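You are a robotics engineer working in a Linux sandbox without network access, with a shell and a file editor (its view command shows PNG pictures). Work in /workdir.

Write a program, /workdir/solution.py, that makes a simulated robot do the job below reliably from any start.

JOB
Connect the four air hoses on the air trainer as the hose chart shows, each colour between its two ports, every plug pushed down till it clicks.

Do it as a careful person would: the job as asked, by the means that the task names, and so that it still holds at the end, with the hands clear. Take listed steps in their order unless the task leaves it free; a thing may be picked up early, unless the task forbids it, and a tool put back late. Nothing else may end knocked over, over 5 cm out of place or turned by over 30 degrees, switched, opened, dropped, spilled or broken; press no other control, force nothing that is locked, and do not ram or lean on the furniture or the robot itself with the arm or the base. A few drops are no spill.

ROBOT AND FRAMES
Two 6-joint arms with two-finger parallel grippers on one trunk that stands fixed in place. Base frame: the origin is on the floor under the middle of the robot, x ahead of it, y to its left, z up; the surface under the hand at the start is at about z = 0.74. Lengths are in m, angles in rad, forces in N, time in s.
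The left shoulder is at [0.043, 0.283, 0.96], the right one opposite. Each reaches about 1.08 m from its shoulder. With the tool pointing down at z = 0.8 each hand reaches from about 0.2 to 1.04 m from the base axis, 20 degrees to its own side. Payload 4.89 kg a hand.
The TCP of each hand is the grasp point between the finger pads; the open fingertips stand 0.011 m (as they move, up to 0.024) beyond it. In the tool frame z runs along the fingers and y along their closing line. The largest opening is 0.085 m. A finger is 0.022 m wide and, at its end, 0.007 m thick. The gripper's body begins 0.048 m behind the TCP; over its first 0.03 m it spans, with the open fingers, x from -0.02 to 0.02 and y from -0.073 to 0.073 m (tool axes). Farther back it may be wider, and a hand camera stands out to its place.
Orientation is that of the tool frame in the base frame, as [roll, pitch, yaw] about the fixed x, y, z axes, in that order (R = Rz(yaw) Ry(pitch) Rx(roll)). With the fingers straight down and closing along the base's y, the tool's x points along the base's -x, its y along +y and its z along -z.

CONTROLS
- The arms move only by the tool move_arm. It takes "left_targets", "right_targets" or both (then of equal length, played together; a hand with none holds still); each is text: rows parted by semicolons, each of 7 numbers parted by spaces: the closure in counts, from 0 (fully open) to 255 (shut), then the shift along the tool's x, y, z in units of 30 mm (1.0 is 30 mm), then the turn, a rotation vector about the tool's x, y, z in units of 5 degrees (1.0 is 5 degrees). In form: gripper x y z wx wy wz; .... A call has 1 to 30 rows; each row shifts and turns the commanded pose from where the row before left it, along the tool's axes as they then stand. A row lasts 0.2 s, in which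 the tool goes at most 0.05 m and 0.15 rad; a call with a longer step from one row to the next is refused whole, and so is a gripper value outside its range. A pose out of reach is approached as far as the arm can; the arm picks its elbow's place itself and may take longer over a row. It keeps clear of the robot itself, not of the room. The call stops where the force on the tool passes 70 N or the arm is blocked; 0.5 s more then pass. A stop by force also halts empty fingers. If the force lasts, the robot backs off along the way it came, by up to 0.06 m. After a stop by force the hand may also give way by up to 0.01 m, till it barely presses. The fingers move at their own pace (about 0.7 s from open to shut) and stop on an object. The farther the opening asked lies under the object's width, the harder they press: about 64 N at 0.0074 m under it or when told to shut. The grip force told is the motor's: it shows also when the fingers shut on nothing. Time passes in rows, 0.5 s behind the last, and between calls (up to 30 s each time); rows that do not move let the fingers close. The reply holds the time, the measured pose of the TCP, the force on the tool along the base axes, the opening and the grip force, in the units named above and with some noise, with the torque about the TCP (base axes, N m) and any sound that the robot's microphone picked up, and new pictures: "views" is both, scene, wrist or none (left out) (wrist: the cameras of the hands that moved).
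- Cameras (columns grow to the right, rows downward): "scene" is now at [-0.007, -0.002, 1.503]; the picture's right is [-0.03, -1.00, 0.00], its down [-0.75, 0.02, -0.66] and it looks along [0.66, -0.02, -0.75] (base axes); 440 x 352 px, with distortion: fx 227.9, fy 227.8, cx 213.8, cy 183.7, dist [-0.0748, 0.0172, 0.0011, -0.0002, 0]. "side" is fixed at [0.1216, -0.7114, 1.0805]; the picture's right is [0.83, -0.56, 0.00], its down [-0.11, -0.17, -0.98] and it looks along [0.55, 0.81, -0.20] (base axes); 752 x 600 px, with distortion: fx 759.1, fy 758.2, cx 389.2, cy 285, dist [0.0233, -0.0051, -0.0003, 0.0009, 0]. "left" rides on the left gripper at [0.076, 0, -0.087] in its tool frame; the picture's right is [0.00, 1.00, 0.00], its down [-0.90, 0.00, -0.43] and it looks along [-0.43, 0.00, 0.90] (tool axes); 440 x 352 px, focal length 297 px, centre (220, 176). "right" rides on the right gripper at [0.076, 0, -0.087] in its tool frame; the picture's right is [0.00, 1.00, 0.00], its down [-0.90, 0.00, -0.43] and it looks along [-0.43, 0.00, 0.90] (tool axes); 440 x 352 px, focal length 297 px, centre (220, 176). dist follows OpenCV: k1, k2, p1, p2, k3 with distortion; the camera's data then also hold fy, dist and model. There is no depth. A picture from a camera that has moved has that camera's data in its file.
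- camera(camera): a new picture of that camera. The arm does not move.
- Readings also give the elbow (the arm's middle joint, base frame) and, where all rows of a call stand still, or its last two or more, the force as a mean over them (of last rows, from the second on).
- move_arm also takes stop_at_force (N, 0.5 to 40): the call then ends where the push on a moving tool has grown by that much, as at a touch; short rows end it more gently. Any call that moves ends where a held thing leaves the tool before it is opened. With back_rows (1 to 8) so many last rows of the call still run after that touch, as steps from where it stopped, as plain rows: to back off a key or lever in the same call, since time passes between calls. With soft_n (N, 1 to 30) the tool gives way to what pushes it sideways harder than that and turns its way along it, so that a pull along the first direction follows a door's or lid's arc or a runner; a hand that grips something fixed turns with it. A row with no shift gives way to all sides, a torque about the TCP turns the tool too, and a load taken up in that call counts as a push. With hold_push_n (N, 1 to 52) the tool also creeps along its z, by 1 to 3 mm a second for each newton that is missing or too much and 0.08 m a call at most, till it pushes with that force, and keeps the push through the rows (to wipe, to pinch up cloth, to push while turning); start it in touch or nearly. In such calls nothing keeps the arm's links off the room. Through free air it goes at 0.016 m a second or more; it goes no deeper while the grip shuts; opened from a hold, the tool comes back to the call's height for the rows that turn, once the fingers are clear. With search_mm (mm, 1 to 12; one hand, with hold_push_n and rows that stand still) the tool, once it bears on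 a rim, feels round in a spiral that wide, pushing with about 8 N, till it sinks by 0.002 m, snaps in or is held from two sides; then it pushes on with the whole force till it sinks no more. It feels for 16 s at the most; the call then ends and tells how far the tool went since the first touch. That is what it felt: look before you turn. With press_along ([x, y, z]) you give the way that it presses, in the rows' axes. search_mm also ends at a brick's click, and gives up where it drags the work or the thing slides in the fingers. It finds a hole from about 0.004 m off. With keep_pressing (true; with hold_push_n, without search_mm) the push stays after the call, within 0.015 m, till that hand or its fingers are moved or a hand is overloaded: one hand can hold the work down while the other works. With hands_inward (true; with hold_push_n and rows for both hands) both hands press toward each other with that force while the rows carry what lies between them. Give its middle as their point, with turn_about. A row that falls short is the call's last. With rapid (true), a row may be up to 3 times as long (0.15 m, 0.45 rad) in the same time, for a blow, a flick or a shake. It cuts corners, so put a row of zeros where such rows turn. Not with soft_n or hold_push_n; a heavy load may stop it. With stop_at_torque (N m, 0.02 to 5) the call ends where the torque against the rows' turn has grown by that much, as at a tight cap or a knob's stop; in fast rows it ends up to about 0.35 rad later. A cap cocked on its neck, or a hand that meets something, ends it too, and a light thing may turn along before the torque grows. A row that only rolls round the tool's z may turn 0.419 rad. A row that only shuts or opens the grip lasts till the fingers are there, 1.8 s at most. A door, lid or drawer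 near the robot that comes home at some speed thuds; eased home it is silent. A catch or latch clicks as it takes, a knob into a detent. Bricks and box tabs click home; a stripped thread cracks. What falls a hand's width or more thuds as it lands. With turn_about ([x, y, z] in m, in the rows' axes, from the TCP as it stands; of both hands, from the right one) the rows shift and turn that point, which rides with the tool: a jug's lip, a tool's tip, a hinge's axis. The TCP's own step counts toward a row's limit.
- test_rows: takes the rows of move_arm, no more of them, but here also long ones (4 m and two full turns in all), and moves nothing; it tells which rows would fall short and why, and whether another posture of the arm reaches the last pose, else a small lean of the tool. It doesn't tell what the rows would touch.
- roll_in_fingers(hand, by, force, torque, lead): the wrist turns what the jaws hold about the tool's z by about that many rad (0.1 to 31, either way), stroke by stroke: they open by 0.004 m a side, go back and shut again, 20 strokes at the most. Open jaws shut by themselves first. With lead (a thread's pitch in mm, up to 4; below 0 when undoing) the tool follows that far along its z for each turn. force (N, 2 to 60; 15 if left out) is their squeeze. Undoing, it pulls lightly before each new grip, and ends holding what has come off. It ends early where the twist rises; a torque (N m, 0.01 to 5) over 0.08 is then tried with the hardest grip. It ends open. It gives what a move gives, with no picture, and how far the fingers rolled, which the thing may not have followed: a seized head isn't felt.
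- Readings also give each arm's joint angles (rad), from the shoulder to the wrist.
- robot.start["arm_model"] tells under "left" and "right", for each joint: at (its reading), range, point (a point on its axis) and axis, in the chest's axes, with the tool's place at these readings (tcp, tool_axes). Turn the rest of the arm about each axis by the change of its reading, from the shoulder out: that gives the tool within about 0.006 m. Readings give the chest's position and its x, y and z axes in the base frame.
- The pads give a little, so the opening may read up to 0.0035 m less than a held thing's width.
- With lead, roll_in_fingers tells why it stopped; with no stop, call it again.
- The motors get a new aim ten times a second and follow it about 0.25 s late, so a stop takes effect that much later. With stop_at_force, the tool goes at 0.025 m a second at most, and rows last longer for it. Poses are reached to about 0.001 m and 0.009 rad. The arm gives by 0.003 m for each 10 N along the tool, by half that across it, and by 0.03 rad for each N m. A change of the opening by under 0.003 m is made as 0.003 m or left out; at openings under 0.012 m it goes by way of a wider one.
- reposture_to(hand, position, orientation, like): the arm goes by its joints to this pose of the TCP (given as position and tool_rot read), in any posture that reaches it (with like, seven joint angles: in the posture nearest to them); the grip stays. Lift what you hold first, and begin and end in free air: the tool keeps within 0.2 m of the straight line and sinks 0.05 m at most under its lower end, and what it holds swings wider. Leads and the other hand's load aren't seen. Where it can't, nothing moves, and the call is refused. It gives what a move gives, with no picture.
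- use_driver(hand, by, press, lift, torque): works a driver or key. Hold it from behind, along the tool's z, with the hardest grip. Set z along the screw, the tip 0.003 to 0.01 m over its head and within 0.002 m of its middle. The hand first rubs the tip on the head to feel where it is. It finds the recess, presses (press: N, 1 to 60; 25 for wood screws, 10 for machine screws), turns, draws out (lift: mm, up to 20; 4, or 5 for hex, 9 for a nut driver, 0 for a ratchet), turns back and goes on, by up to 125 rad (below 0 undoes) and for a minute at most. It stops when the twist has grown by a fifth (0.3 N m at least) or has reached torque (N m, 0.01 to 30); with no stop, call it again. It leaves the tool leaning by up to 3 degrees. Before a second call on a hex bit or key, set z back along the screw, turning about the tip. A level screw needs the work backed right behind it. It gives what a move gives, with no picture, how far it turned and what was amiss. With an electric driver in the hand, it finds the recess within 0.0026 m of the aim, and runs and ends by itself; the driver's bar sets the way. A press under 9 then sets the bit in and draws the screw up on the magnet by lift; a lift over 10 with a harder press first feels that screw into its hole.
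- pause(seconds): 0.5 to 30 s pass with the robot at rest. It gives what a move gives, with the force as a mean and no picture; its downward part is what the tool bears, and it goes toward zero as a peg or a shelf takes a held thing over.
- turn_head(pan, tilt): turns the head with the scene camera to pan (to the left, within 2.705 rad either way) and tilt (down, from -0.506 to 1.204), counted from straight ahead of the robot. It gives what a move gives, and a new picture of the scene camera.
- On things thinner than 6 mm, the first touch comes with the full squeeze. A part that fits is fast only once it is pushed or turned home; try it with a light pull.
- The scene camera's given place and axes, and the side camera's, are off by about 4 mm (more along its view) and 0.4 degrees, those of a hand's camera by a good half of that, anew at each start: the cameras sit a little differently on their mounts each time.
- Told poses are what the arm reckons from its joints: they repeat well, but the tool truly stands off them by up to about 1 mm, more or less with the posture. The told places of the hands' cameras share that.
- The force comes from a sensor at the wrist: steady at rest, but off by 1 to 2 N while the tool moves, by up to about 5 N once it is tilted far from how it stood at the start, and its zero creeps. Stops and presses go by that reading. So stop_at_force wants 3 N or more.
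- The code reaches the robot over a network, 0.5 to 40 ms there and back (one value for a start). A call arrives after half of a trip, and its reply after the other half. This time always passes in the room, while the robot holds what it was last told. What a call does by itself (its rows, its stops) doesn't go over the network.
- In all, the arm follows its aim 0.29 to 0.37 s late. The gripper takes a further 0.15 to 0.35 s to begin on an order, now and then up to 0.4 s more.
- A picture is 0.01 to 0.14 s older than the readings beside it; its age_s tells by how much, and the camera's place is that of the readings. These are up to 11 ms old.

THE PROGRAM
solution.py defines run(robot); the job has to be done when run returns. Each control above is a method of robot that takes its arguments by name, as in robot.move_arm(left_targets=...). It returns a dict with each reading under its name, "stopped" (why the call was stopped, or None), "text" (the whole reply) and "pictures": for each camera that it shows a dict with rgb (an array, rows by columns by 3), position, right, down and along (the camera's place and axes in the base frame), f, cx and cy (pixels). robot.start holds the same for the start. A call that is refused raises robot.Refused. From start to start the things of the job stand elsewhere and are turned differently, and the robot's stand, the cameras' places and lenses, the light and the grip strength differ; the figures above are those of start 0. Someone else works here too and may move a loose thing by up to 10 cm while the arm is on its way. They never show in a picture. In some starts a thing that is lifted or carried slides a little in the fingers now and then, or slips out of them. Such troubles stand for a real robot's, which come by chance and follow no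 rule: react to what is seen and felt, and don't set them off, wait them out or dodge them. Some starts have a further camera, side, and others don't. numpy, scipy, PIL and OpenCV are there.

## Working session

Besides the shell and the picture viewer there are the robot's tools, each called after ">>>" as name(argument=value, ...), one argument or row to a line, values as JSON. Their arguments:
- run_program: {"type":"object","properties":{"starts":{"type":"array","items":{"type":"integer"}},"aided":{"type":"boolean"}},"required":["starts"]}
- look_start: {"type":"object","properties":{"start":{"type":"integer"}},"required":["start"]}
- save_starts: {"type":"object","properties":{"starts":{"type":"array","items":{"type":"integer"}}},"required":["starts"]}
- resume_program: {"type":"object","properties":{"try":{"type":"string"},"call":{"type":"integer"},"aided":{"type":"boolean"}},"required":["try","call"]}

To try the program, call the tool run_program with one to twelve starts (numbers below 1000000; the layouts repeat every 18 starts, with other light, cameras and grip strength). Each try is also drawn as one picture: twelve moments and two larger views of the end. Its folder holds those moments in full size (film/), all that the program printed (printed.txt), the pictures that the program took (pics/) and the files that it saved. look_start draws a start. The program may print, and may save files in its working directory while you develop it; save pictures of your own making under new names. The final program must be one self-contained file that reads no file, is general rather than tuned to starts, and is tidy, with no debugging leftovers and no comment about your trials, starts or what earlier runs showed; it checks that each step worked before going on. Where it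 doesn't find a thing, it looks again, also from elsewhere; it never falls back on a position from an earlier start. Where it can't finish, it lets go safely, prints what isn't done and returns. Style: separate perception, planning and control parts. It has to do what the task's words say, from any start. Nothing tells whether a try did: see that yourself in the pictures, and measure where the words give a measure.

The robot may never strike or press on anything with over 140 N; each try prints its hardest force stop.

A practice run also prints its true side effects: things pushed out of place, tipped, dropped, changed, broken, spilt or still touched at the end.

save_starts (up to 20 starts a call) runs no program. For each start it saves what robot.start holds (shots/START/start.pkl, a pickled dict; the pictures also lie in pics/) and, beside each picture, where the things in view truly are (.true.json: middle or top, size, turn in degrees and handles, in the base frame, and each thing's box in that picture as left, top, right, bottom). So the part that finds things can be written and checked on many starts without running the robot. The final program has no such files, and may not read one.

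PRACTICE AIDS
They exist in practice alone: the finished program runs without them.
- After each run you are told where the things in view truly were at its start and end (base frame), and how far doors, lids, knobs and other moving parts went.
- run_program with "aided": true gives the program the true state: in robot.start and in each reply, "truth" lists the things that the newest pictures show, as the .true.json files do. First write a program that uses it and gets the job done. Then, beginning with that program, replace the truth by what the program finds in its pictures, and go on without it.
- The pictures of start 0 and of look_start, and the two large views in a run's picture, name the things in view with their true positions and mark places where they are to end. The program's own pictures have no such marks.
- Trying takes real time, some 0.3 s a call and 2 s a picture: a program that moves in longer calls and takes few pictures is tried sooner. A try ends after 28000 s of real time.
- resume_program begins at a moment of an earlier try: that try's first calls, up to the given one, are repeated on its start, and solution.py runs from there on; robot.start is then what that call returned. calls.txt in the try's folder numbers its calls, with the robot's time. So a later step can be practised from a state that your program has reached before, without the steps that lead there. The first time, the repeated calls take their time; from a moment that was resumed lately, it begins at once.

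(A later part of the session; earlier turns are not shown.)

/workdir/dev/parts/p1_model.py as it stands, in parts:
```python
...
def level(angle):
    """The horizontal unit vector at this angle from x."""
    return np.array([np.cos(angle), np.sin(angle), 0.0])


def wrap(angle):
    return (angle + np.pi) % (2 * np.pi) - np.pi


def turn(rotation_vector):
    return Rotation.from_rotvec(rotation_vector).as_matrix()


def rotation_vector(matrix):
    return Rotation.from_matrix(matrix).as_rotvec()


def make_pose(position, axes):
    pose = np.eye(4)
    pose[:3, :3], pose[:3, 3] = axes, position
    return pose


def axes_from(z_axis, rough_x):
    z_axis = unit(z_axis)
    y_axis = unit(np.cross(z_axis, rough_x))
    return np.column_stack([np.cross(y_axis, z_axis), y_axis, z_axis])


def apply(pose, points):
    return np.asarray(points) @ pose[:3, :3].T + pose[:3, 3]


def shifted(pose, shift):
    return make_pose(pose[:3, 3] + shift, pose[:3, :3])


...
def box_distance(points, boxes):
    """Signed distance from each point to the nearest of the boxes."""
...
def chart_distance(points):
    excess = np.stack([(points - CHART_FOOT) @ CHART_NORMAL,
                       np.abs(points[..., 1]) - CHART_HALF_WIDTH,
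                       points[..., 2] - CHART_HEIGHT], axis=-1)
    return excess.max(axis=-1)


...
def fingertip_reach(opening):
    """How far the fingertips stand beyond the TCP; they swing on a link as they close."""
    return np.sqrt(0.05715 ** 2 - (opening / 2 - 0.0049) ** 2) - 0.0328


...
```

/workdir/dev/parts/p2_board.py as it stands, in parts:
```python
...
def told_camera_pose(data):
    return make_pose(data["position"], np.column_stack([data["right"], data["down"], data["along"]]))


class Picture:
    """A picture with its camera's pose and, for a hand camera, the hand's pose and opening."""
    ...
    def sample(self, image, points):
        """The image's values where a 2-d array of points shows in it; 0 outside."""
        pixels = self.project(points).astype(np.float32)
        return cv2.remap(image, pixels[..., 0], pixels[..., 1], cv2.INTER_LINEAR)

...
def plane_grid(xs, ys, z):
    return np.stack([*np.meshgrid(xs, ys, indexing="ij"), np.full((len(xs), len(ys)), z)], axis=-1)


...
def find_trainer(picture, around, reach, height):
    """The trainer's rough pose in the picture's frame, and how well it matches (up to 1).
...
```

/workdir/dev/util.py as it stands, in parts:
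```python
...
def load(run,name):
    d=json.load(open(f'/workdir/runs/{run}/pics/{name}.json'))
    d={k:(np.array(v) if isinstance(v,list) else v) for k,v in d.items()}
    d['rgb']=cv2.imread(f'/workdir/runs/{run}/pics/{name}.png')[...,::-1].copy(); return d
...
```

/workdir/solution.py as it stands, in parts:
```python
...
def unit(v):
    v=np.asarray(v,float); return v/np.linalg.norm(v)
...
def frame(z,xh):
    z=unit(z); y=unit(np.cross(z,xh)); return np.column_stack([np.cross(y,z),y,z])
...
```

View /workdir/view/a.png

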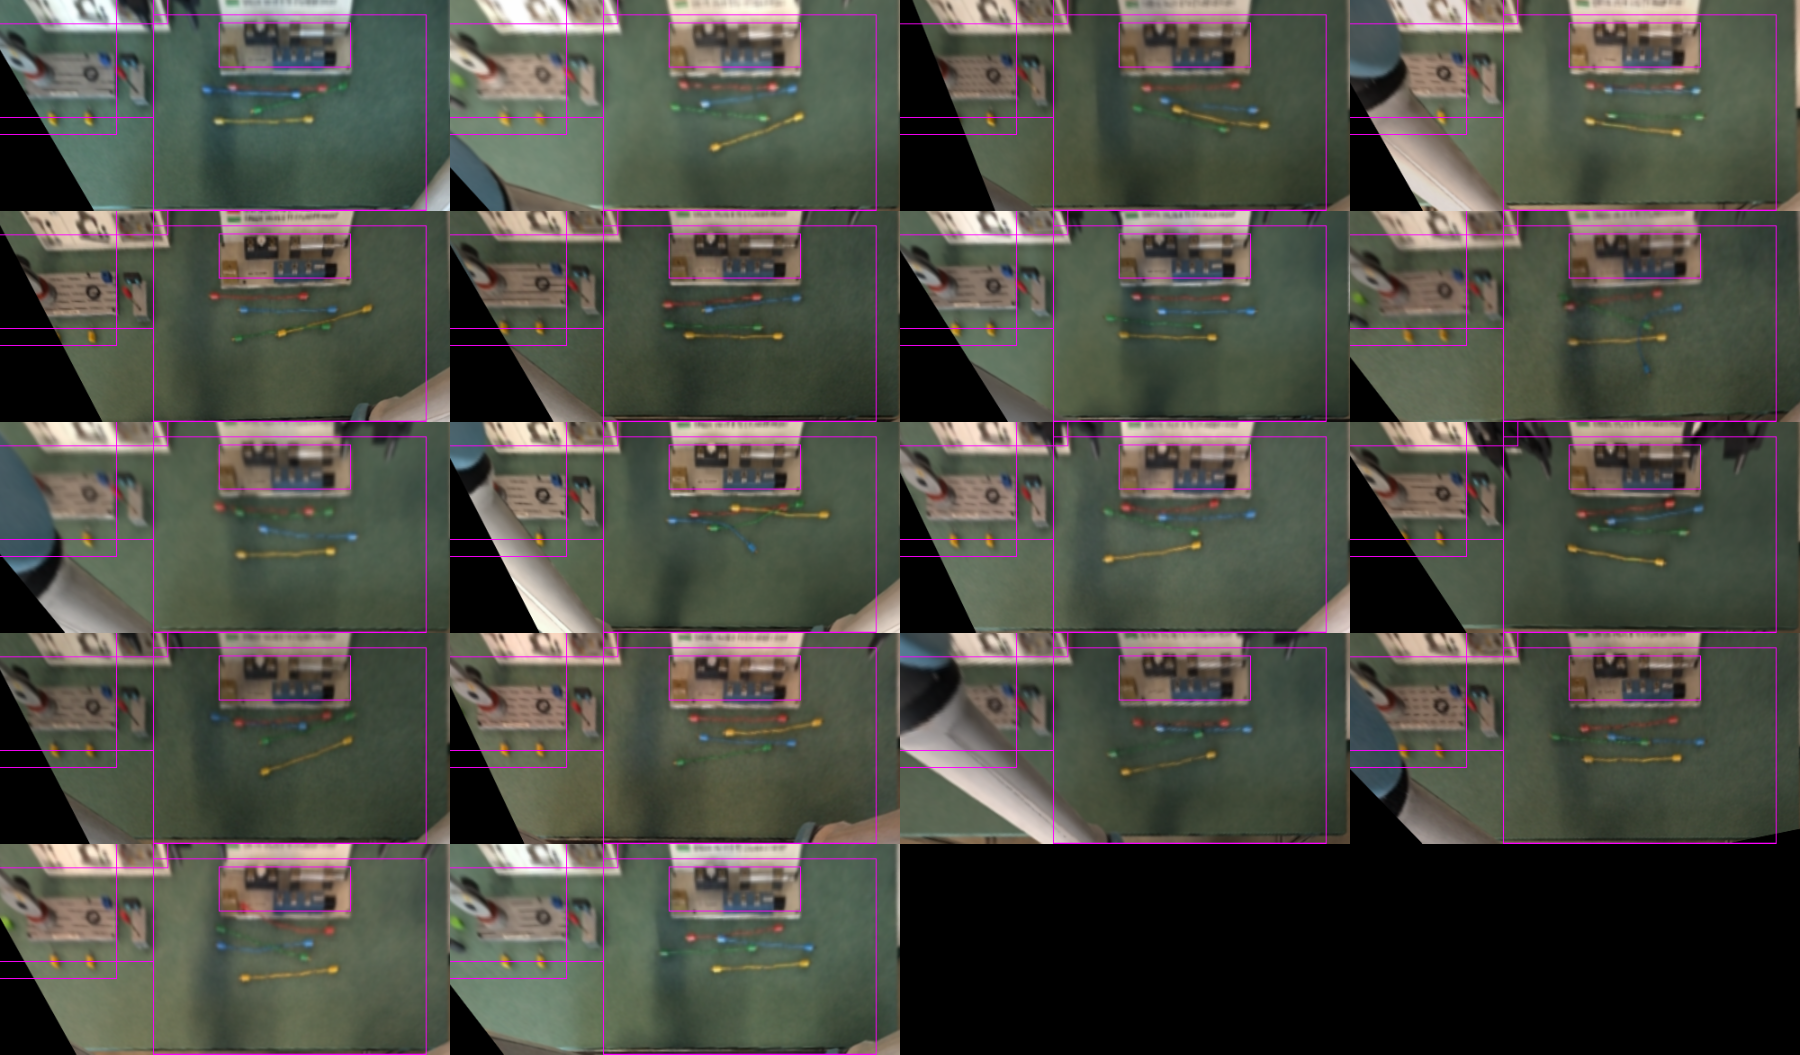

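```bash
cd /workdir/dev/parts && cat > p5_arm.py <<'E'
# ======================================================================================
# Planning
# ======================================================================================

# ---- reach and clearance ----

def hand_spheres(opening):
    """Rows of x, y, z and radius in the tool frame: those of the fingers, and of the rest."""
    tip, inner = fingertip_reach(opening), opening / 2
    fingers = [(x, side * (inner + depth * (FINGER_THICKNESS + 0.16 * back)), tip - back, 0)
               for side in (-1, 1) for depth in (0, 1) for back in (0, 0.009, 0.018, 0.028, 0.037)
               for x in np.linspace(-FINGER_HALF_WIDTH, FINGER_HALF_WIDTH, 4)]
    rest = [(0, 0, -0.105, 0.038), (0, 0, -0.14, 0.04), (0.08, 0, -0.091, 0.021),
            (0.055, 0, -0.105, 0.009)]
    for side in (-1, 1):
        rest += [(0, side * (inner + 0.012), tip - 0.046, 0.015),
                 (0, side * (inner + 0.027), tip - 0.063, 0.016),
                 (0, side * 0.052, -0.064, 0.021), (0, side * 0.02, -0.068, 0.023),
                 (-0.042, side * 0.011, -0.086, 0.017), (-0.042, side * 0.011, -0.102, 0.017)]
    return np.array(fingers), np.array(rest)


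def place_spheres(poses, spheres):
    centres = np.einsum("nij,kj->nki", poses[:, :3, :3], spheres[:, :3]) + poses[:, None, :3, 3]
    return np.concatenate([centres, np.broadcast_to(spheres[:, 3:], (*centres.shape[:2], 1))], -1)


def sphere_gap(first, second):
    """For each set of spheres in first, the least gap to the matching (or only) set in second."""
    apart = np.linalg.norm(first[..., :, None, :3] - second[..., None, :, :3], axis=-1)
    return (apart - first[..., :, None, 3] - second[..., None, :, 3]).min(axis=(-1, -2))


def room_gap(spheres, more_boxes=()):
    """For each set of spheres, the least gap to the table and to what stands fixed on it."""
    centres = spheres[..., :3]
    boxes = (*TRAINER.values(), *KEEP_OUT, *more_boxes)
    distance = np.minimum(np.minimum(centres[..., 2], chart_distance(centres)),
                          box_distance(centres, boxes))
    return (distance - spheres[..., 3]).min(axis=-1)


class Arm:
    """Inverse kinematics of one arm, with its elbow up and its wrist ahead of its forearm."""

    def __init__(self, model, chest):
        points, axes = np.array(model["point"]), np.array(model["axis"])
        across = unit(axes[1])

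        def in_plane(vector):
            return np.linalg.norm(vector - (vector @ across) * across)

        self.base = apply(chest, points[0])
        self.facing = np.arctan2(chest[1, 0], chest[0, 0])
        self.upper_arm = in_plane(points[3] - points[1])
        self.forearm = in_plane(points[4] - points[3])
        self.wrist_offset = (points[5] - points[0]) @ across
        self.wrist_link = abs((points[6] - points[5]) @ unit(axes[5]))
        self.hand_length = abs((np.array(model["tcp"]) - points[6]) @ unit(axes[6]))
        self.ranges = np.array(model["range"])

    def heading(self, poses):
        wrist = poses[..., :3, 3] - self.hand_length * poses[..., :3, 2] - self.base
        sideways = self.wrist_offset / np.hypot(wrist[..., 0], wrist[..., 1])
        return np.arctan2(wrist[..., 1], wrist[..., 0]) - np.arcsin(np.clip(sideways, -1, 1))

    def solve(self, poses):
        """For each pose, the least angle left to a joint's end or a singularity, and the links.

        The links are spheres as in hand_spheres: 5 of the upper arm, 6 of the forearm, then
        those of the wrist.
        """
        def dot(first, second):
            return (first * second).sum(axis=-1)

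        heading = self.heading(poses)
        ahead = np.stack([np.cos(heading), np.sin(heading), 0 * heading], axis=-1)
        across = np.cross(UP, ahead)
        tool_x, tool_z = poses[:, :3, 0], poses[:, :3, 2]
        wrist = poses[:, :3, 3] - self.hand_length * tool_z
        link = unit(np.cross(tool_z, across))
        knuckle = wrist - self.wrist_link * link
        out, rise = dot(knuckle - self.base, ahead), knuckle[:, 2] - self.base[2]
        bend = np.arccos(np.clip((out ** 2 + rise ** 2 - self.upper_arm ** 2 - self.forearm ** 2)
                                 / (2 * self.upper_arm * self.forearm), -1, 1))
        lift = np.arctan2(out, rise) - np.arctan2(self.forearm * np.sin(bend),
                                                  self.upper_arm + self.forearm * np.cos(bend))
        pitch = lift + bend - np.arctan2(-link[:, 2], dot(link, ahead))
        roll = np.arctan2(dot(np.cross(-link, tool_x), tool_z), dot(-link, tool_x))
        spare = [np.minimum(angle - self.ranges[joint, 0], self.ranges[joint, 1] - angle)
                 for joint, angle in ((1, lift), (3, bend), (4, pitch), (6, roll))]
        spare += [bend - 0.25, np.arccos(np.minimum(np.abs(dot(tool_z, across)), 1)) - 0.3]

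        inward = self.wrist_offset * across
        elbow = self.base + self.upper_arm * (np.sin(lift)[:, None] * ahead + np.cos(lift)[:, None] * UP)
        chain = [(self.base + inward, elbow + inward, 5, 0.065), (elbow, knuckle - inward, 6, 0.05),
                 (knuckle - 1.15 * inward, knuckle, 4, 0.05), (knuckle - 0.015 * link, wrist, 3, 0.05),
                 (wrist - 0.015 * tool_z, wrist + 0.07 * tool_z, 3, 0.048)]
        links = [np.column_stack([start + share * (end - start), np.full(len(poses), radius)])
                 for start, end, count, radius in chain for share in np.linspace(0, 1, count)]
        return np.min(spare, axis=0), np.stack(links, axis=1)

    def spheres(self, pose, opening):
        """All spheres of the arm and its hand at one pose."""
        fingers, rest = hand_spheres(opening)
        hand = place_spheres(pose[None], np.vstack([fingers[::7] + [0, 0, 0, 0.01], rest]))
        return np.vstack([self.solve(pose[None])[1][0], hand[0]])

    def feasible(self, poses, opening, finger_gap=0.004, other_arm=None, more_boxes=()):
        """Which poses are in reach and clear of the room, the arm itself and the other arm."""
        poses = np.asarray(poses)
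        spare, links = self.solve(poses)
        fingers, rest = (place_spheres(poses, spheres) for spheres in hand_spheres(opening))
        good = ((spare > 0.1) & (room_gap(fingers, more_boxes) >= finger_gap)
                & (room_gap(rest, more_boxes) > 0.005) & (room_gap(links[:, 5:], more_boxes) > 0.02)
                & (sphere_gap(rest, links[:, :10]) > 0.015))
        if other_arm is not None:
            good &= sphere_gap(np.concatenate([links, rest, fingers[:, ::7]], axis=1), other_arm) > 0.025
        return good

    def line(self, start, goal):
        """Poses on a straight line to goal, twisting the way round that the wrist can."""
        swings, twists = [], []
        for pose in (start, goal):
            tool_z = pose[:3, 2]
            swing = unit(np.cross(-UP, tool_z)) * np.arccos(np.clip(-tool_z[2], -1, 1))
            back = -turn(-swing) @ pose[:3, 0]
            heading = self.heading(pose)
            swings.append(swing)
            twists.append(heading + wrap(np.arctan2(back[1], back[0]) - heading))
        angle = np.linalg.norm(swings[1] - swings[0]) + abs(twists[1] - twists[0])
        count = int(max(np.linalg.norm(goal[:3, 3] - start[:3, 3]) / 0.008, angle / 0.03)) + 1
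        share = np.arange(1, count + 1)[:, None] / count
        twist = twists[0] + share * (twists[1] - twists[0])
        poses = np.tile(np.eye(4), (count, 1, 1))
        poses[:, :3, :3] = (turn(swings[0] + share * (swings[1] - swings[0])) @ turn(twist * UP)
                            @ np.diag([-1.0, 1.0, -1.0]))
        poses[:, :3, 3] = start[:3, 3] + share * (goal[:3, 3] - start[:3, 3])
        return poses

    def through(self, poses):
        return np.concatenate([self.line(start, goal) for start, goal in zip(poses, poses[1:])])

    def route(self, start, goal, opening, other_arm):
        """A clear way from start to goal, or None; it keeps over the hoses where it can."""
        def raised(pose, height):
            return shifted(pose, max(0.0, height - pose[2, 3]) * UP)

        low = min(start[2, 3], goal[2, 3])
        near = np.linalg.norm(goal[:3, 3] - start[:3, 3]) < 0.04
        detours = [[]] if near or low >= 0.15 else []
        for height in (0.15, 0.22, 0.30, 0.38):
            detours.append([raised(start, height), raised(goal, height)])
        upright = turn(self.facing * UP) @ np.diag([-1.0, 1.0, -1.0])
        for height, out in itertools.product((0.25, 0.38), (0.5, 0.4)):
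            middle = (start[:3, 3] + goal[:3, 3]) / 2
            home = make_pose([self.base[0] + out, middle[1], height], upright)
            detours += [[raised(start, 0.15), home, raised(goal, 0.15)], [home]]
        for detour in detours:
            way = self.through([start, *detour, goal])
            if self.feasible(way[2::2] if len(way) > 4 else way[-1:], opening, other_arm=other_arm).all():
                return way
        return None


# ---- where to look from ----

def view_pose(target, heading, lean, distance, twist=0.0):
    """The tool pose whose camera sees target above the fingers, from this distance.

    The line of sight goes along heading and leans from straight down by lean; twist turns the
    hand about that line.
    """
    sight = np.sin(lean) * level(heading) - np.cos(lean) * UP
    camera_side = turn(-twist * sight) @ (-np.cos(lean) * level(heading) - np.sin(lean) * UP)
    aim = turn([0, 0.16, 0]) @ CAMERA_LOOK
    axes = axes_from(sight, camera_side) @ axes_from(aim, [1, 0, 0]).T
    return make_pose(target - distance * sight - axes @ CAMERA_PLACE, axes)


E
cat > p7_rig.py <<'E'
# ======================================================================================
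# Control
# ======================================================================================

class Rig:
    """The robot's hands and cameras, worked in the trainer's frame."""

    def __init__(self, robot):
        self.robot = robot
        self.reading = robot.start
        self.closure = {hand: self.counts(self.opening(hand)) for hand in HANDS}
        self.mounts = {hand: np.eye(4) for hand in HANDS}   # true camera pose in the told one
        self.sounds = ""
        self.set_frame(make_pose([0.8, 0, ROUGH_TABLE_HEIGHT], np.eye(3)))

    def set_frame(self, trainer_pose):
        """Work from now on in the frame that has this pose in the robot's base frame."""
        self.frame, self.from_base = trainer_pose, np.linalg.inv(trainer_pose)
        start = self.robot.start
        chest = self.from_base @ make_pose(start["chest position"], np.transpose(start["chest axes"]))
        self.arms = {hand: Arm(start["arm_model"][hand], chest) for hand in HANDS}

    def pose(self, hand):
        axes = Rotation.from_euler("xyz", self.reading[hand + "_tool_rot"]).as_matrix()
        return self.from_base @ make_pose(self.reading[hand + "_position"], axes)

    def opening(self, hand):
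        return float(np.clip(self.reading[hand + "_finger_gap"], 0, FULL_OPENING))

    def force(self, hand):
        force = self.reading.get(hand + "_mean force", self.reading[hand + "_force"])
        return self.from_base[:3, :3] @ force

    def spheres(self, hand):
        return self.arms[hand].spheres(self.pose(hand), self.opening(hand))

    @staticmethod
    def counts(opening):
        return int(round(255 * (1 - opening / FULL_OPENING)))

    def play(self, hand, steps, **options):
        """Play steps (shift and turn in the tool frame); tells why it was stopped, if it was."""
        for first in range(0, len(steps), 30):
            rows = "; ".join(
                f"{self.closure[hand]} "
                + " ".join(f"{value:.4f}" for value in (*step[:3] / 0.03, *np.degrees(step[3:]) / 5))
                for step in steps[first:first + 30])
            self.reading = self.robot.move_arm(**{hand + "_targets": rows}, **options)
            self.sounds += str(self.reading.get("heard") or "")
            if self.reading["stopped"]:
                return self.reading["stopped"]
        return None

    def follow(self, hand, way, pace=0.04, rest=2, **options):
        """Go along a dense list of poses by about pace a row, then stand for some rows."""
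        def step_between(start, goal):
            change = np.linalg.inv(start) @ goal
            return np.concatenate([change[:3, 3], rotation_vector(change[:3, :3])])

        def rows_for(step):
            return max(np.linalg.norm(step[:3]) / pace, np.linalg.norm(step[3:]) / min(0.14, 7 * pace))

        steps, last = [], self.pose(hand)
        for index, pose in enumerate(way):
            if index + 1 < len(way) and rows_for(step_between(last, way[index + 1])) <= 1:
                continue
            step = step_between(last, pose)
            count = max(1, int(np.ceil(rows_for(step))))
            part = step / count
            steps += [np.concatenate([turn(-done * part[3:]) @ part[:3], part[3:]]) for done in range(count)]
            last = pose
        return self.play(hand, steps + [np.zeros(6)] * rest, **options)

    def go_straight(self, hand, goal, pace=0.04, **options):
        return self.follow(hand, self.arms[hand].line(self.pose(hand), goal), pace, **options)

    def nudge(self, hand, shift, pace, rest=2, **options):
        """Shift the commanded pose, which under load is not the measured one."""
        count = max(1, int(np.ceil(np.linalg.norm(shift) / pace)))
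        step = np.concatenate([self.pose(hand)[:3, :3].T @ shift / count, np.zeros(3)])
        return self.play(hand, [step] * count + [np.zeros(6)] * rest, **options)

    def route(self, hand, goal):
        return self.arms[hand].route(self.pose(hand), goal, self.opening(hand), self.spheres(OTHER[hand]))

    def travel(self, hand, goals, opening=None):
        """Take the empty hand to the first of the goals that it can get to; tells if it did."""
        for goal in goals:
            wide = max(self.opening(hand), opening or 0)
            if not self.arms[hand].feasible([goal], wide, other_arm=self.spheres(OTHER[hand]))[0]:
                continue
            way = self.route(hand, goal)
            if way is None:
                continue
            if opening is not None:
                self.closure[hand] = self.counts(opening)
            self.follow(hand, way, rest=2 if len(way) > 20 else 5)
            if np.linalg.norm(self.pose(hand)[:3, 3] - goal[:3, 3]) < 0.01:
                return True
        return False

    def park(self, hand):
        arm = self.arms[hand]
        upright = turn(arm.facing * UP) @ np.diag([-1.0, 1.0, -1.0])
        goals = [make_pose(arm.base + upright @ [-out, SIDE[hand] * aside, -rise], upright)
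                 for out, aside, rise in ((0.36, 0.06, 0.15), (0.36, 0.06, 0.22), (0.33, -0.02, 0.2))]
        if any(np.linalg.norm(self.pose(hand)[:3, 3] - goal[:3, 3]) < 0.01 for goal in goals):
            return True
        return self.travel(hand, goals)

    def set_opening(self, hand, opening):
        self.closure[hand] = self.counts(opening)
        self.play(hand, [np.zeros(6)] * 2)

    def shoot(self, camera):
        return self.robot.camera(camera=camera)["pictures"][camera]

    def picture(self, hand):
        data = self.shoot(hand)
        pose = self.from_base @ told_camera_pose(data) @ self.mounts[hand]
        return Picture(data, pose, self.pose(hand), self.opening(hand))


E
cd ..; cat > dbg.py <<'E'

# ---- development hooks ----
import pickle, time
np.set_printoptions(precision=4, suppress=True, linewidth=200)
SHOTS=[]
_shoot=Rig.shoot
def shoot(self,camera):
    rep=self.robot.camera(camera=camera); d=rep['pictures'][camera]
    import traceback
    tag='/'.join(f.name for f in traceback.extract_stack()[-5:-1] if f.name not in ('<module>','<listcomp>','picture'))
    SHOTS.append(dict(camera=camera,data=d,frame=self.frame.copy(),mounts={k:v.copy() for k,v in self.mounts.items()},tag=tag,t=self.reading['t'],
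        tools={h:self.frame@self.pose(h) for h in HANDS},openings={h:self.opening(h) for h in HANDS},truth=rep.get('truth')))
    return d
Rig.shoot=shoot
_play=Rig.play
def play(self,hand,steps,**o):
    r=_play(self,hand,steps,**o)
    if r: print('   STOP',self.reading['t'],hand,r[:200])
    for l in self.reading['text'].split('\n'):
        if 'out of reach' in l or 'heard' in l or 'clear' in l: print('   NOTE',self.reading['t'],l[:200])
    return r
Rig.play=play
def dump():
    pickle.dump(SHOTS,open('shots.pkl','wb'))
E
cat > e5.py <<'E'
def run(robot):
    rig=Rig(robot); t0=time.time()
    try:
        d=robot.start['pictures']['scene']
        T,m=find_trainer(Picture(d,told_camera_pose(d)),[0.75,0],0.3,0.74); rig.set_frame(T)
        for h in HANDS: print('park',rig.park(h),rig.reading[h+'_joint angles'])
        for h in HANDS:
            s=SIDE[h]
            for y,hd,ln,ds in ((0.08,0,30,0.28),(0.03,-55,45,0.23),(0.05,45,40,0.23),(0,0,60,0.2)):
                ok=rig.travel(h,[view_pose(np.array([0,y*s,0.04]),np.radians(hd*s),np.radians(l),ds) for l in (ln,ln+10,ln+20)])
                print(h,hd,ok,rig.reading['t'],rig.reading[h+'_joint angles'])
                if ok: rig.picture(h)
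            if h=='left':
                print('chart',rig.travel(h,[view_pose(CHART_FOOT+0.2*CHART_SLOPE,0,np.radians(65),0.36)])); rig.picture(h)
            print('over',rig.travel(h,[view_pose(np.array([-0.2,0.17*s,0]),0,np.radians(l),0.42) for l in (15,22,30)])); rig.picture(h)
            print('park',rig.park(h))
    finally:
        dump(); print('real',time.time()-t0)
E
cat parts/p*.py dbg.py e5.py > ../solution.py
```

```text
(no output)
```

>>> run_program(
  starts=[0,4,5,11,16,10],
  aided=true,
)

```text
start 0: the program ran to its end; ended at 45 s after 26 calls; force stops 0; side effects: none; picture: runs/006_start0/film.png
truly, at the start (base frame, m): blue air hose middle [0.619, 0.115, 0.743]; blue hose plug middle [0.628, 0.268, 0.747], turned -28.0 degrees; blue hose plug middle [0.61, -0.038, 0.747], turned -161.0 degrees; yellow air hose middle [0.525, 0.074, 0.743]; yellow hose plug middle [0.522, 0.228, 0.747], turned 76.0 degrees; yellow hose plug middle [0.527, -0.08, 0.747], turned 103.0 degrees; red air hose middle [0.633, 0.027, 0.743]; red hose plug middle [0.636, 0.181, 0.747], turned 95.0 degrees; red hose plug middle [0.631, -0.126, 0.747], turned 76.0 degrees; green air hose middle [0.599, -0.048, 0.743]; green hose plug middle [0.558, 0.1, 0.747], turned -18.0 degrees; green hose plug middle [0.639, -0.196, 0.747], turned -123.0 degrees; teach pointer middle [0.602, 0.484, 0.797], turned -90.0 degrees; mast camera middle [0.672, 0.485, 0.779], turned 0.0 degrees; tool holder middle [0.638, 0.485, 0.754], turned -90.0 degrees; hose chart middle [0.937, 0.0, 0.873], turned -90.0 degrees
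truly, at the end (base frame, m): blue air hose middle [0.619, 0.115, 0.743]; blue hose plug middle [0.628, 0.268, 0.747], turned -28.0 degrees; blue hose plug middle [0.61, -0.038, 0.747], turned -161.0 degrees; yellow air hose middle [0.525, 0.074, 0.743]; yellow hose plug middle [0.522, 0.228, 0.747], turned 76.0 degrees; yellow hose plug middle [0.527, -0.08, 0.747], turned 103.0 degrees; red air hose middle [0.633, 0.027, 0.743]; red hose plug middle [0.636, 0.181, 0.747], turned 95.0 degrees; red hose plug middle [0.631, -0.126, 0.747], turned 76.0 degrees; green air hose middle [0.599, -0.048, 0.743]; green hose plug middle [0.558, 0.1, 0.747], turned -18.0 degrees; green hose plug middle [0.639, -0.196, 0.747], turned -123.0 degrees; teach pointer middle [0.602, 0.484, 0.797], turned -90.0 degrees; mast camera middle [0.672, 0.485, 0.779], turned 0.0 degrees; tool holder middle [0.638, 0.485, 0.754], turned -90.0 degrees; index pin middle [0.543, 0.66, 0.748], turned -90.0 degrees
park True [-0.541, -0.367, 0.0, 1.95, 1.583, 1.571, -0.543]
park True [-0.539, -0.367, 0.0, 1.951, 1.587, 1.569, -0.539]
left 0 True 9.4 [0.305, 0.548, 0.0, 1.426, 2.197, 1.644, 0.298]
left -55 True 12.1 [0.171, 0.59, 0.0, 1.62, 2.58, 1.22, -0.728]
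left 45 True 16.0 [0.471, 0.757, 0.0, 1.213, 2.11, 1.962, 1.232]
left 0 True 18.6 [0.492, 0.737, 0.0, 1.681, 3.114, 1.906, 0.37]
chart True
over True
park True
right 0 True 30.2 [0.325, 0.565, 0.0, 1.398, 2.185, 1.642, 0.321]
right -55 True 33.0 [0.197, 0.604, 0.0, 1.6, 2.585, 1.236, -0.7]
right 45 True 36.9 [0.492, 0.785, 0.0, 1.162, 2.072, 1.97, 1.251]
right 0 True 39.4 [0.511, 0.752, 0.0, 1.648, 3.096, 1.909, 0.386]
over True
park True
real 26.9511616230011

start 4: the program ran to its end; ended at 45 s after 26 calls; force stops 0; side effects: none; picture: runs/006_start4/film.png
truly, at the start (base frame, m): blue air hose middle [0.552, -0.104, 0.743]; blue hose plug middle [0.556, 0.05, 0.747], turned -26.0 degrees; blue hose plug middle [0.547, -0.257, 0.747], turned -159.0 degrees; yellow air hose middle [0.51, -0.225, 0.743]; yellow hose plug middle [0.472, -0.076, 0.747], turned 84.0 degrees; yellow hose plug middle [0.547, -0.374, 0.747], turned 138.0 degrees; red air hose middle [0.6, -0.007, 0.743]; red hose plug middle [0.605, 0.146, 0.747], turned 98.0 degrees; red hose plug middle [0.595, -0.161, 0.747], turned 72.0 degrees; green air hose middle [0.482, -0.081, 0.745]; green hose plug middle [0.46, 0.071, 0.747], turned 134.0 degrees; green hose plug middle [0.49, -0.234, 0.748], turned -91.0 degrees; teach pointer middle [0.552, 0.385, 0.797], turned -90.0 degrees; mast camera middle [0.622, 0.385, 0.779], turned 0.0 degrees; tool holder middle [0.588, 0.385, 0.754], turned -90.0 degrees
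truly, at the end (base frame, m): blue air hose middle [0.552, -0.104, 0.743]; blue hose plug middle [0.556, 0.05, 0.747], turned -26.0 degrees; blue hose plug middle [0.547, -0.257, 0.747], turned -159.0 degrees; yellow air hose middle [0.51, -0.225, 0.743]; yellow hose plug middle [0.472, -0.076, 0.747], turned 84.0 degrees; yellow hose plug middle [0.547, -0.374, 0.747], turned 138.0 degrees; red air hose middle [0.6, -0.007, 0.743]; red hose plug middle [0.605, 0.146, 0.747], turned 98.0 degrees; red hose plug middle [0.595, -0.161, 0.747], turned 72.0 degrees; green air hose middle [0.482, -0.081, 0.745]; green hose plug middle [0.46, 0.071, 0.747], turned 134.0 degrees; green hose plug middle [0.49, -0.234, 0.748], turned -91.0 degrees; teach pointer middle [0.552, 0.385, 0.797], turned -90.0 degrees; index pin middle [0.493, 0.56, 0.748], turned -90.0 degrees; mast camera middle [0.622, 0.385, 0.779], turned 0.0 degrees; tool holder middle [0.588, 0.385, 0.754], turned -90.0 degrees
park True [-0.543, -0.367, 0.0, 1.948, 1.583, 1.571, -0.543]
park True [-0.539, -0.367, 0.0, 1.95, 1.583, 1.571, -0.541]
left 0 True 10.3 [0.471, 0.588, 0.0, 1.358, 2.164, 1.67, 0.426]
left -55 True 13.1 [0.346, 0.616, 0.0, 1.585, 2.611, 1.279, -0.588]
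left 45 True 17.0 [0.621, 0.834, 0.0, 1.063, 1.984, 1.974, 1.353]
left 0 True 19.5 [0.665, 0.791, 0.0, 1.56, 3.009, 1.991, 0.485]
chart True
over True
park True
right 0 True 31.2 [0.188, 0.365, 0.0, 1.71, 2.309, 1.621, 0.22]
right -55 True 33.9 [0.037, 0.433, 0.0, 1.869, 2.628, 1.19, -0.826]
right 45 True 37.9 [0.384, 0.572, 0.0, 1.548, 2.278, 1.955, 1.176]
right 0 True 40.4 [0.394, 0.607, 0.0, 1.967, 3.29, 1.862, 0.318]
over True
park True
real 27.53606390953064

start 5: the program ran to its end; ended at 45 s after 26 calls; force stops 0; side effects: none; picture: runs/006_start5/film.png
truly, at the start (base frame, m): blue air hose middle [0.569, -0.057, 0.743]; blue hose plug middle [0.545, 0.095, 0.747], turned 87.0 degrees; blue hose plug middle [0.585, -0.209, 0.747], turned 111.0 degrees; yellow air hose middle [0.457, 0.005, 0.743]; yellow hose plug middle [0.458, 0.159, 0.747], turned 75.0 degrees; yellow hose plug middle [0.455, -0.148, 0.747], turned 102.0 degrees; red air hose middle [0.575, 0.078, 0.743]; red hose plug middle [0.561, 0.231, 0.747], turned 131.0 degrees; red hose plug middle [0.588, -0.075, 0.747], turned 27.0 degrees; green air hose middle [0.489, 0.075, 0.743]; green hose plug middle [0.492, 0.228, 0.747], turned -35.0 degrees; green hose plug middle [0.486, -0.079, 0.747], turned -139.0 degrees; teach pointer middle [0.552, 0.484, 0.797], turned -90.0 degrees; mast camera middle [0.622, 0.485, 0.779], turned 0.0 degrees; tool holder middle [0.588, 0.485, 0.754], turned -90.0 degrees; hose chart middle [0.887, 0.0, 0.873], turned -90.0 degrees
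truly, at the end (base frame, m): blue air hose middle [0.569, -0.057, 0.743]; blue hose plug middle [0.545, 0.095, 0.747], turned 87.0 degrees; blue hose plug middle [0.585, -0.209, 0.747], turned 111.0 degrees; yellow air hose middle [0.457, 0.005, 0.743]; yellow hose plug middle [0.458, 0.159, 0.747], turned 75.0 degrees; yellow hose plug middle [0.455, -0.148, 0.747], turned 102.0 degrees; red air hose middle [0.575, 0.078, 0.743]; red hose plug middle [0.561, 0.231, 0.747], turned 131.0 degrees; red hose plug middle [0.588, -0.075, 0.747], turned 27.0 degrees; green air hose middle [0.489, 0.075, 0.743]; green hose plug middle [0.492, 0.228, 0.747], turned -35.0 degrees; green hose plug middle [0.486, -0.079, 0.747], turned -139.0 degrees; teach pointer middle [0.552, 0.484, 0.797], turned -90.0 degrees; mast camera middle [0.622, 0.485, 0.779], turned 0.0 degrees; tool holder middle [0.588, 0.485, 0.754], turned -90.0 degrees; index pin middle [0.493, 0.66, 0.748], turned -90.0 degrees
park True [-0.539, -0.367, 0.0, 1.95, 1.583, 1.571, -0.543]
park True [-0.539, -0.367, 0.0, 1.948, 1.583, 1.571, -0.539]
left 0 True 9.6 [0.346, 0.443, 0.0, 1.59, 2.258, 1.653, 0.342]
left -55 True 12.3 [0.202, 0.494, 0.0, 1.787, 2.656, 1.234, -0.693]
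left 45 True 16.2 [0.52, 0.667, 0.0, 1.374, 2.154, 1.965, 1.283]
left 0 True 18.7 [0.552, 0.672, 0.0, 1.813, 3.168, 1.941, 0.417]
chart True
over True
park True
right 0 True 29.9 [0.347, 0.442, 0.0, 1.595, 2.262, 1.649, 0.337]
right -55 True 32.6 [0.202, 0.492, 0.0, 1.791, 2.663, 1.236, -0.693]
right 45 True 36.5 [0.52, 0.665, 0.0, 1.375, 2.152, 1.97, 1.276]
right 0 True 39.0 [0.555, 0.674, 0.0, 1.812, 3.17, 1.943, 0.424]
over True
park True
real 26.618537664413452

start 11: the program ran to its end; ended at 45 s after 26 calls; force stops 0; side effects: none; picture: runs/006_start11/film.png
truly, at the start (base frame, m): blue air hose middle [0.714, -0.017, 0.743]; blue hose plug middle [0.692, 0.135, 0.747], turned -16.0 degrees; blue hose plug middle [0.737, -0.168, 0.747], turned -149.0 degrees; yellow air hose middle [0.576, 0.114, 0.743]; yellow hose plug middle [0.599, 0.266, 0.747], turned 67.0 degrees; yellow hose plug middle [0.553, -0.037, 0.747], turned 94.0 degrees; red air hose middle [0.735, 0.082, 0.743]; red hose plug middle [0.716, 0.234, 0.747], turned 107.0 degrees; red hose plug middle [0.754, -0.07, 0.747], turned 80.0 degrees; green air hose middle [0.662, 0.038, 0.743]; green hose plug middle [0.669, 0.191, 0.747], turned -36.0 degrees; green hose plug middle [0.656, -0.115, 0.747], turned -140.0 degrees; teach pointer middle [0.702, 0.534, 0.797], turned -90.0 degrees; mast camera middle [0.772, 0.535, 0.779], turned 0.0 degrees; tool holder middle [0.738, 0.535, 0.754], turned -90.0 degrees
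truly, at the end (base frame, m): blue air hose middle [0.714, -0.017, 0.743]; blue hose plug middle [0.692, 0.135, 0.747], turned -16.0 degrees; blue hose plug middle [0.737, -0.168, 0.747], turned -149.0 degrees; yellow air hose middle [0.576, 0.114, 0.743]; yellow hose plug middle [0.599, 0.266, 0.747], turned 67.0 degrees; yellow hose plug middle [0.553, -0.037, 0.747], turned 94.0 degrees; red air hose middle [0.735, 0.082, 0.743]; red hose plug middle [0.716, 0.234, 0.747], turned 107.0 degrees; red hose plug middle [0.754, -0.07, 0.747], turned 80.0 degrees; green air hose middle [0.662, 0.038, 0.743]; green hose plug middle [0.669, 0.191, 0.747], turned -36.0 degrees; green hose plug middle [0.656, -0.115, 0.747], turned -140.0 degrees; teach pointer middle [0.702, 0.534, 0.797], turned -90.0 degrees
park True [-0.543, -0.37, 0.0, 1.951, 1.581, 1.571, -0.543]
park True [-0.543, -0.368, 0.0, 1.951, 1.581, 1.569, -0.543]
left 0 True 9.6 [0.229, 0.684, 0.0, 1.203, 2.117, 1.623, 0.229]
left -55 True 12.2 [0.108, 0.717, 0.0, 1.391, 2.457, 1.203, -0.785]
left 45 True 16.1 [0.393, 0.887, 0.0, 0.986, 2.04, 1.953, 1.141]
left 0 True 18.5 [0.394, 0.819, 0.0, 1.522, 3.061, 1.841, 0.297]
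chart True
over True
park True
right 0 True 30.2 [0.335, 0.77, 0.0, 1.054, 2.051, 1.649, 0.328]
right -55 True 32.9 [0.216, 0.785, 0.0, 1.271, 2.435, 1.239, -0.681]
right 45 True 36.7 [0.48, 1.018, 0.0, 0.73, 1.881, 1.969, 1.237]
right 0 True 39.1 [0.497, 0.897, 0.0, 1.347, 2.944, 1.902, 0.375]
over True
park True
real 27.404213190078735

start 16: the program ran to its end; ended at 46 s after 26 calls; force stops 0; side effects: none; picture: runs/006_start16/film.png
truly, at the start (base frame, m): blue air hose middle [0.582, 0.019, 0.743]; blue hose plug middle [0.586, 0.171, 0.747], turned -35.0 degrees; blue hose plug middle [0.594, -0.133, 0.747], turned 162.0 degrees; yellow air hose middle [0.49, -0.063, 0.743]; yellow hose plug middle [0.475, 0.09, 0.747], turned 81.0 degrees; yellow hose plug middle [0.504, -0.216, 0.747], turned 108.0 degrees; red air hose middle [0.658, -0.052, 0.747]; red hose plug middle [0.708, 0.091, 0.758], turned 66.0 degrees; red hose plug middle [0.635, -0.203, 0.747], turned 97.0 degrees; green air hose middle [0.594, 0.028, 0.745]; green hose plug middle [0.644, 0.173, 0.747], turned 48.0 degrees; green hose plug middle [0.544, -0.118, 0.747], turned -138.0 degrees; teach pointer middle [0.602, 0.434, 0.797], turned -90.0 degrees; mast camera middle [0.672, 0.435, 0.779], turned 0.0 degrees; tool holder middle [0.638, 0.435, 0.754], turned -90.0 degrees
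truly, at the end (base frame, m): blue air hose middle [0.582, 0.019, 0.743]; blue hose plug middle [0.586, 0.171, 0.747], turned -35.0 degrees; blue hose plug middle [0.594, -0.133, 0.747], turned 162.0 degrees; yellow air hose middle [0.49, -0.063, 0.743]; yellow hose plug middle [0.475, 0.09, 0.747], turned 81.0 degrees; yellow hose plug middle [0.504, -0.216, 0.747], turned 108.0 degrees; red air hose middle [0.658, -0.052, 0.747]; red hose plug middle [0.708, 0.091, 0.758], turned 66.0 degrees; red hose plug middle [0.635, -0.203, 0.747], turned 97.0 degrees; green air hose middle [0.594, 0.028, 0.745]; green hose plug middle [0.644, 0.173, 0.747], turned 48.0 degrees; green hose plug middle [0.544, -0.118, 0.747], turned -138.0 degrees; teach pointer middle [0.602, 0.434, 0.797], turned -90.0 degrees; index pin middle [0.543, 0.61, 0.748], turned -90.0 degrees; mast camera middle [0.672, 0.435, 0.779], turned 0.0 degrees; tool holder middle [0.638, 0.435, 0.754], turned -90.0 degrees
park True [-0.539, -0.367, 0.0, 1.948, 1.58, 1.571, -0.539]
park True [-0.541, -0.368, 0.0, 1.951, 1.583, 1.571, -0.539]
left 0 True 10.1 [0.393, 0.6, 0.0, 1.339, 2.159, 1.662, 0.386]
left -55 True 12.8 [0.264, 0.63, 0.0, 1.56, 2.592, 1.257, -0.635]
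left 45 True 16.8 [0.545, 0.836, 0.0, 1.065, 2.005, 1.972, 1.309]
left 0 True 19.3 [0.579, 0.789, 0.0, 1.571, 3.037, 1.958, 0.442]
chart True
over True
park True
right 0 True 31.1 [0.244, 0.487, 0.0, 1.524, 2.241, 1.625, 0.237]
right -55 True 33.8 [0.105, 0.545, 0.0, 1.695, 2.585, 1.203, -0.791]
right 45 True 37.8 [0.424, 0.693, 0.0, 1.337, 2.18, 1.957, 1.18]
right 0 True 40.3 [0.431, 0.689, 0.0, 1.791, 3.196, 1.861, 0.321]
over True
park True
real 28.4183988571167

start 10: the program ran to its end; ended at 45 s after 26 calls; force stops 0; side effects: none; picture: runs/006_start10/film.png
truly, at the start (base frame, m): blue air hose middle [0.664, -0.172, 0.743]; blue hose plug middle [0.661, -0.019, 0.747], turned -42.0 degrees; blue hose plug middle [0.671, -0.325, 0.747], turned -130.0 degrees; yellow air hose middle [0.543, 0.011, 0.743]; yellow hose plug middle [0.519, 0.163, 0.747], turned 84.0 degrees; yellow hose plug middle [0.567, -0.141, 0.747], turned 112.0 degrees; red air hose middle [0.691, -0.049, 0.743]; red hose plug middle [0.694, 0.104, 0.747], turned 78.0 degrees; red hose plug middle [0.707, -0.201, 0.747], turned 93.0 degrees; green air hose middle [0.645, 0.014, 0.743]; green hose plug middle [0.679, 0.164, 0.747], turned -49.0 degrees; green hose plug middle [0.61, -0.135, 0.747], turned -150.0 degrees; teach pointer middle [0.652, 0.384, 0.797], turned -90.0 degrees; mast camera middle [0.722, 0.385, 0.779], turned 0.0 degrees; tool holder middle [0.688, 0.385, 0.754], turned -90.0 degrees
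truly, at the end (base frame, m): blue air hose middle [0.664, -0.172, 0.743]; blue hose plug middle [0.661, -0.019, 0.747], turned -42.0 degrees; blue hose plug middle [0.671, -0.325, 0.747], turned -130.0 degrees; yellow air hose middle [0.543, 0.011, 0.743]; yellow hose plug middle [0.519, 0.163, 0.747], turned 84.0 degrees; yellow hose plug middle [0.567, -0.141, 0.747], turned 112.0 degrees; red air hose middle [0.691, -0.049, 0.743]; red hose plug middle [0.694, 0.104, 0.747], turned 78.0 degrees; red hose plug middle [0.707, -0.201, 0.747], turned 93.0 degrees; green air hose middle [0.645, 0.014, 0.743]; green hose plug middle [0.679, 0.164, 0.747], turned -49.0 degrees; green hose plug middle [0.61, -0.135, 0.747], turned -150.0 degrees; teach pointer middle [0.652, 0.384, 0.797], turned -90.0 degrees; index pin middle [0.593, 0.56, 0.748], turned -90.0 degrees; index pin middle [0.593, 0.68, 0.748], turned -90.0 degrees; mast camera middle [0.722, 0.385, 0.779], turned 0.0 degrees
park True [-0.541, -0.367, 0.0, 1.948, 1.58, 1.571, -0.543]
park True [-0.541, -0.37, 0.0, 1.953, 1.588, 1.571, -0.539]
left 0 True 9.9 [0.414, 0.784, 0.0, 1.025, 2.03, 1.669, 0.408]
left -55 True 12.6 [0.3, 0.784, 0.0, 1.279, 2.475, 1.267, -0.6]
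left 45 True 16.5 [0.553, 1.068, 0.0, 0.623, 1.789, 1.977, 1.314]
left 0 True 19.0 [0.585, 0.923, 0.0, 1.285, 2.878, 1.96, 0.45]
chart True
over True
park True
right 0 True 31.0 [0.164, 0.572, 0.0, 1.389, 2.197, 1.607, 0.154]
right -55 True 33.7 [0.03, 0.627, 0.0, 1.539, 2.482, 1.18, -0.864]
right 45 True 37.6 [0.337, 0.757, 0.0, 1.23, 2.18, 1.939, 1.093]
right 0 True 40.1 [0.325, 0.731, 0.0, 1.705, 3.173, 1.789, 0.237]
over True
park True
real 28.416693210601807
```

```bash
cd /workdir/dev; cat > off.py <<'E'
import glob,pickle,time,sys
exec(''.join(open(f).read() for f in sorted(glob.glob('/workdir/dev/parts/p*.py'))))
np.set_printoptions(precision=4, suppress=True, linewidth=200)
def shots(run): return pickle.load(open(f'/workdir/runs/{run}/shots.pkl','rb'))
def pic(s,frame=None,mounts=None):
    F=np.linalg.inv(s['frame'] if frame is None else frame); m=(mounts or s['mounts']); h=s['camera']
    return Picture(s['data'],F@told_camera_pose(s['data'])@m[h],F@s['tools'][h],s['openings'][h])
def grid(ims,n,name='a',sc=1):
    ims=list(ims)
    while len(ims)%n: ims.append(ims[0]*0)
    g=np.vstack([np.hstack(ims[j:j+n]) for j in range(0,len(ims),n)])
    if sc!=1: g=cv2.resize(g,None,fx=sc,fy=sc,interpolation=cv2.INTER_CUBIC if sc>1 else cv2.INTER_AREA)
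    cv2.imwrite(f'/workdir/view/{name}.png',g)
def bgr(p): return np.clip(p.rgb[...,::-1],0,255).astype(np.uint8).copy()
TRUE={0:(.758,0),4:(.708,-.1),5:(.708,0),11:(.858,.05),16:(.758,-.05),10:(.808,-.1),1:(.758,.1),2:(.758,0),3:(.758,0),6:(.708,.05),7:(.758,0),8:(.808,.1),9:(.708,-.05),12:(.758,0),13:(.708,-.1),14:(.758,.1),15:(.808,.05),17:(.708,0)}
def true_frame(st): return make_pose([*TRUE[st%18],.74],np.eye(3))
E
cat > t6.py <<'E'
from off import *
S=shots('006_start5'); ims=[]
for s in S:
    p=pic(s); im=bgr(p); im[p.free==0,0]=120; ims.append(im)
grid(ims,4,'a',.9)
ims=[]
for st in (0,4,5,11,16,10):
    S=shots(f'006_start{st}')
    for k in (0,1,3,7):
        p=pic(S[k],true_frame(st)); o=np.arange(-.014,.0141,.0004)
        for n in ('SUPPLY','P','OUT','REAR','IN'):
            ims.append(p.sample(p.rgb,plane_grid(o,o,0)+PORTS[n])[...,::-1].astype(np.uint8))
grid(ims,20,'b',1.2)
E
python3 t6.py
```

```text
(no output)
```

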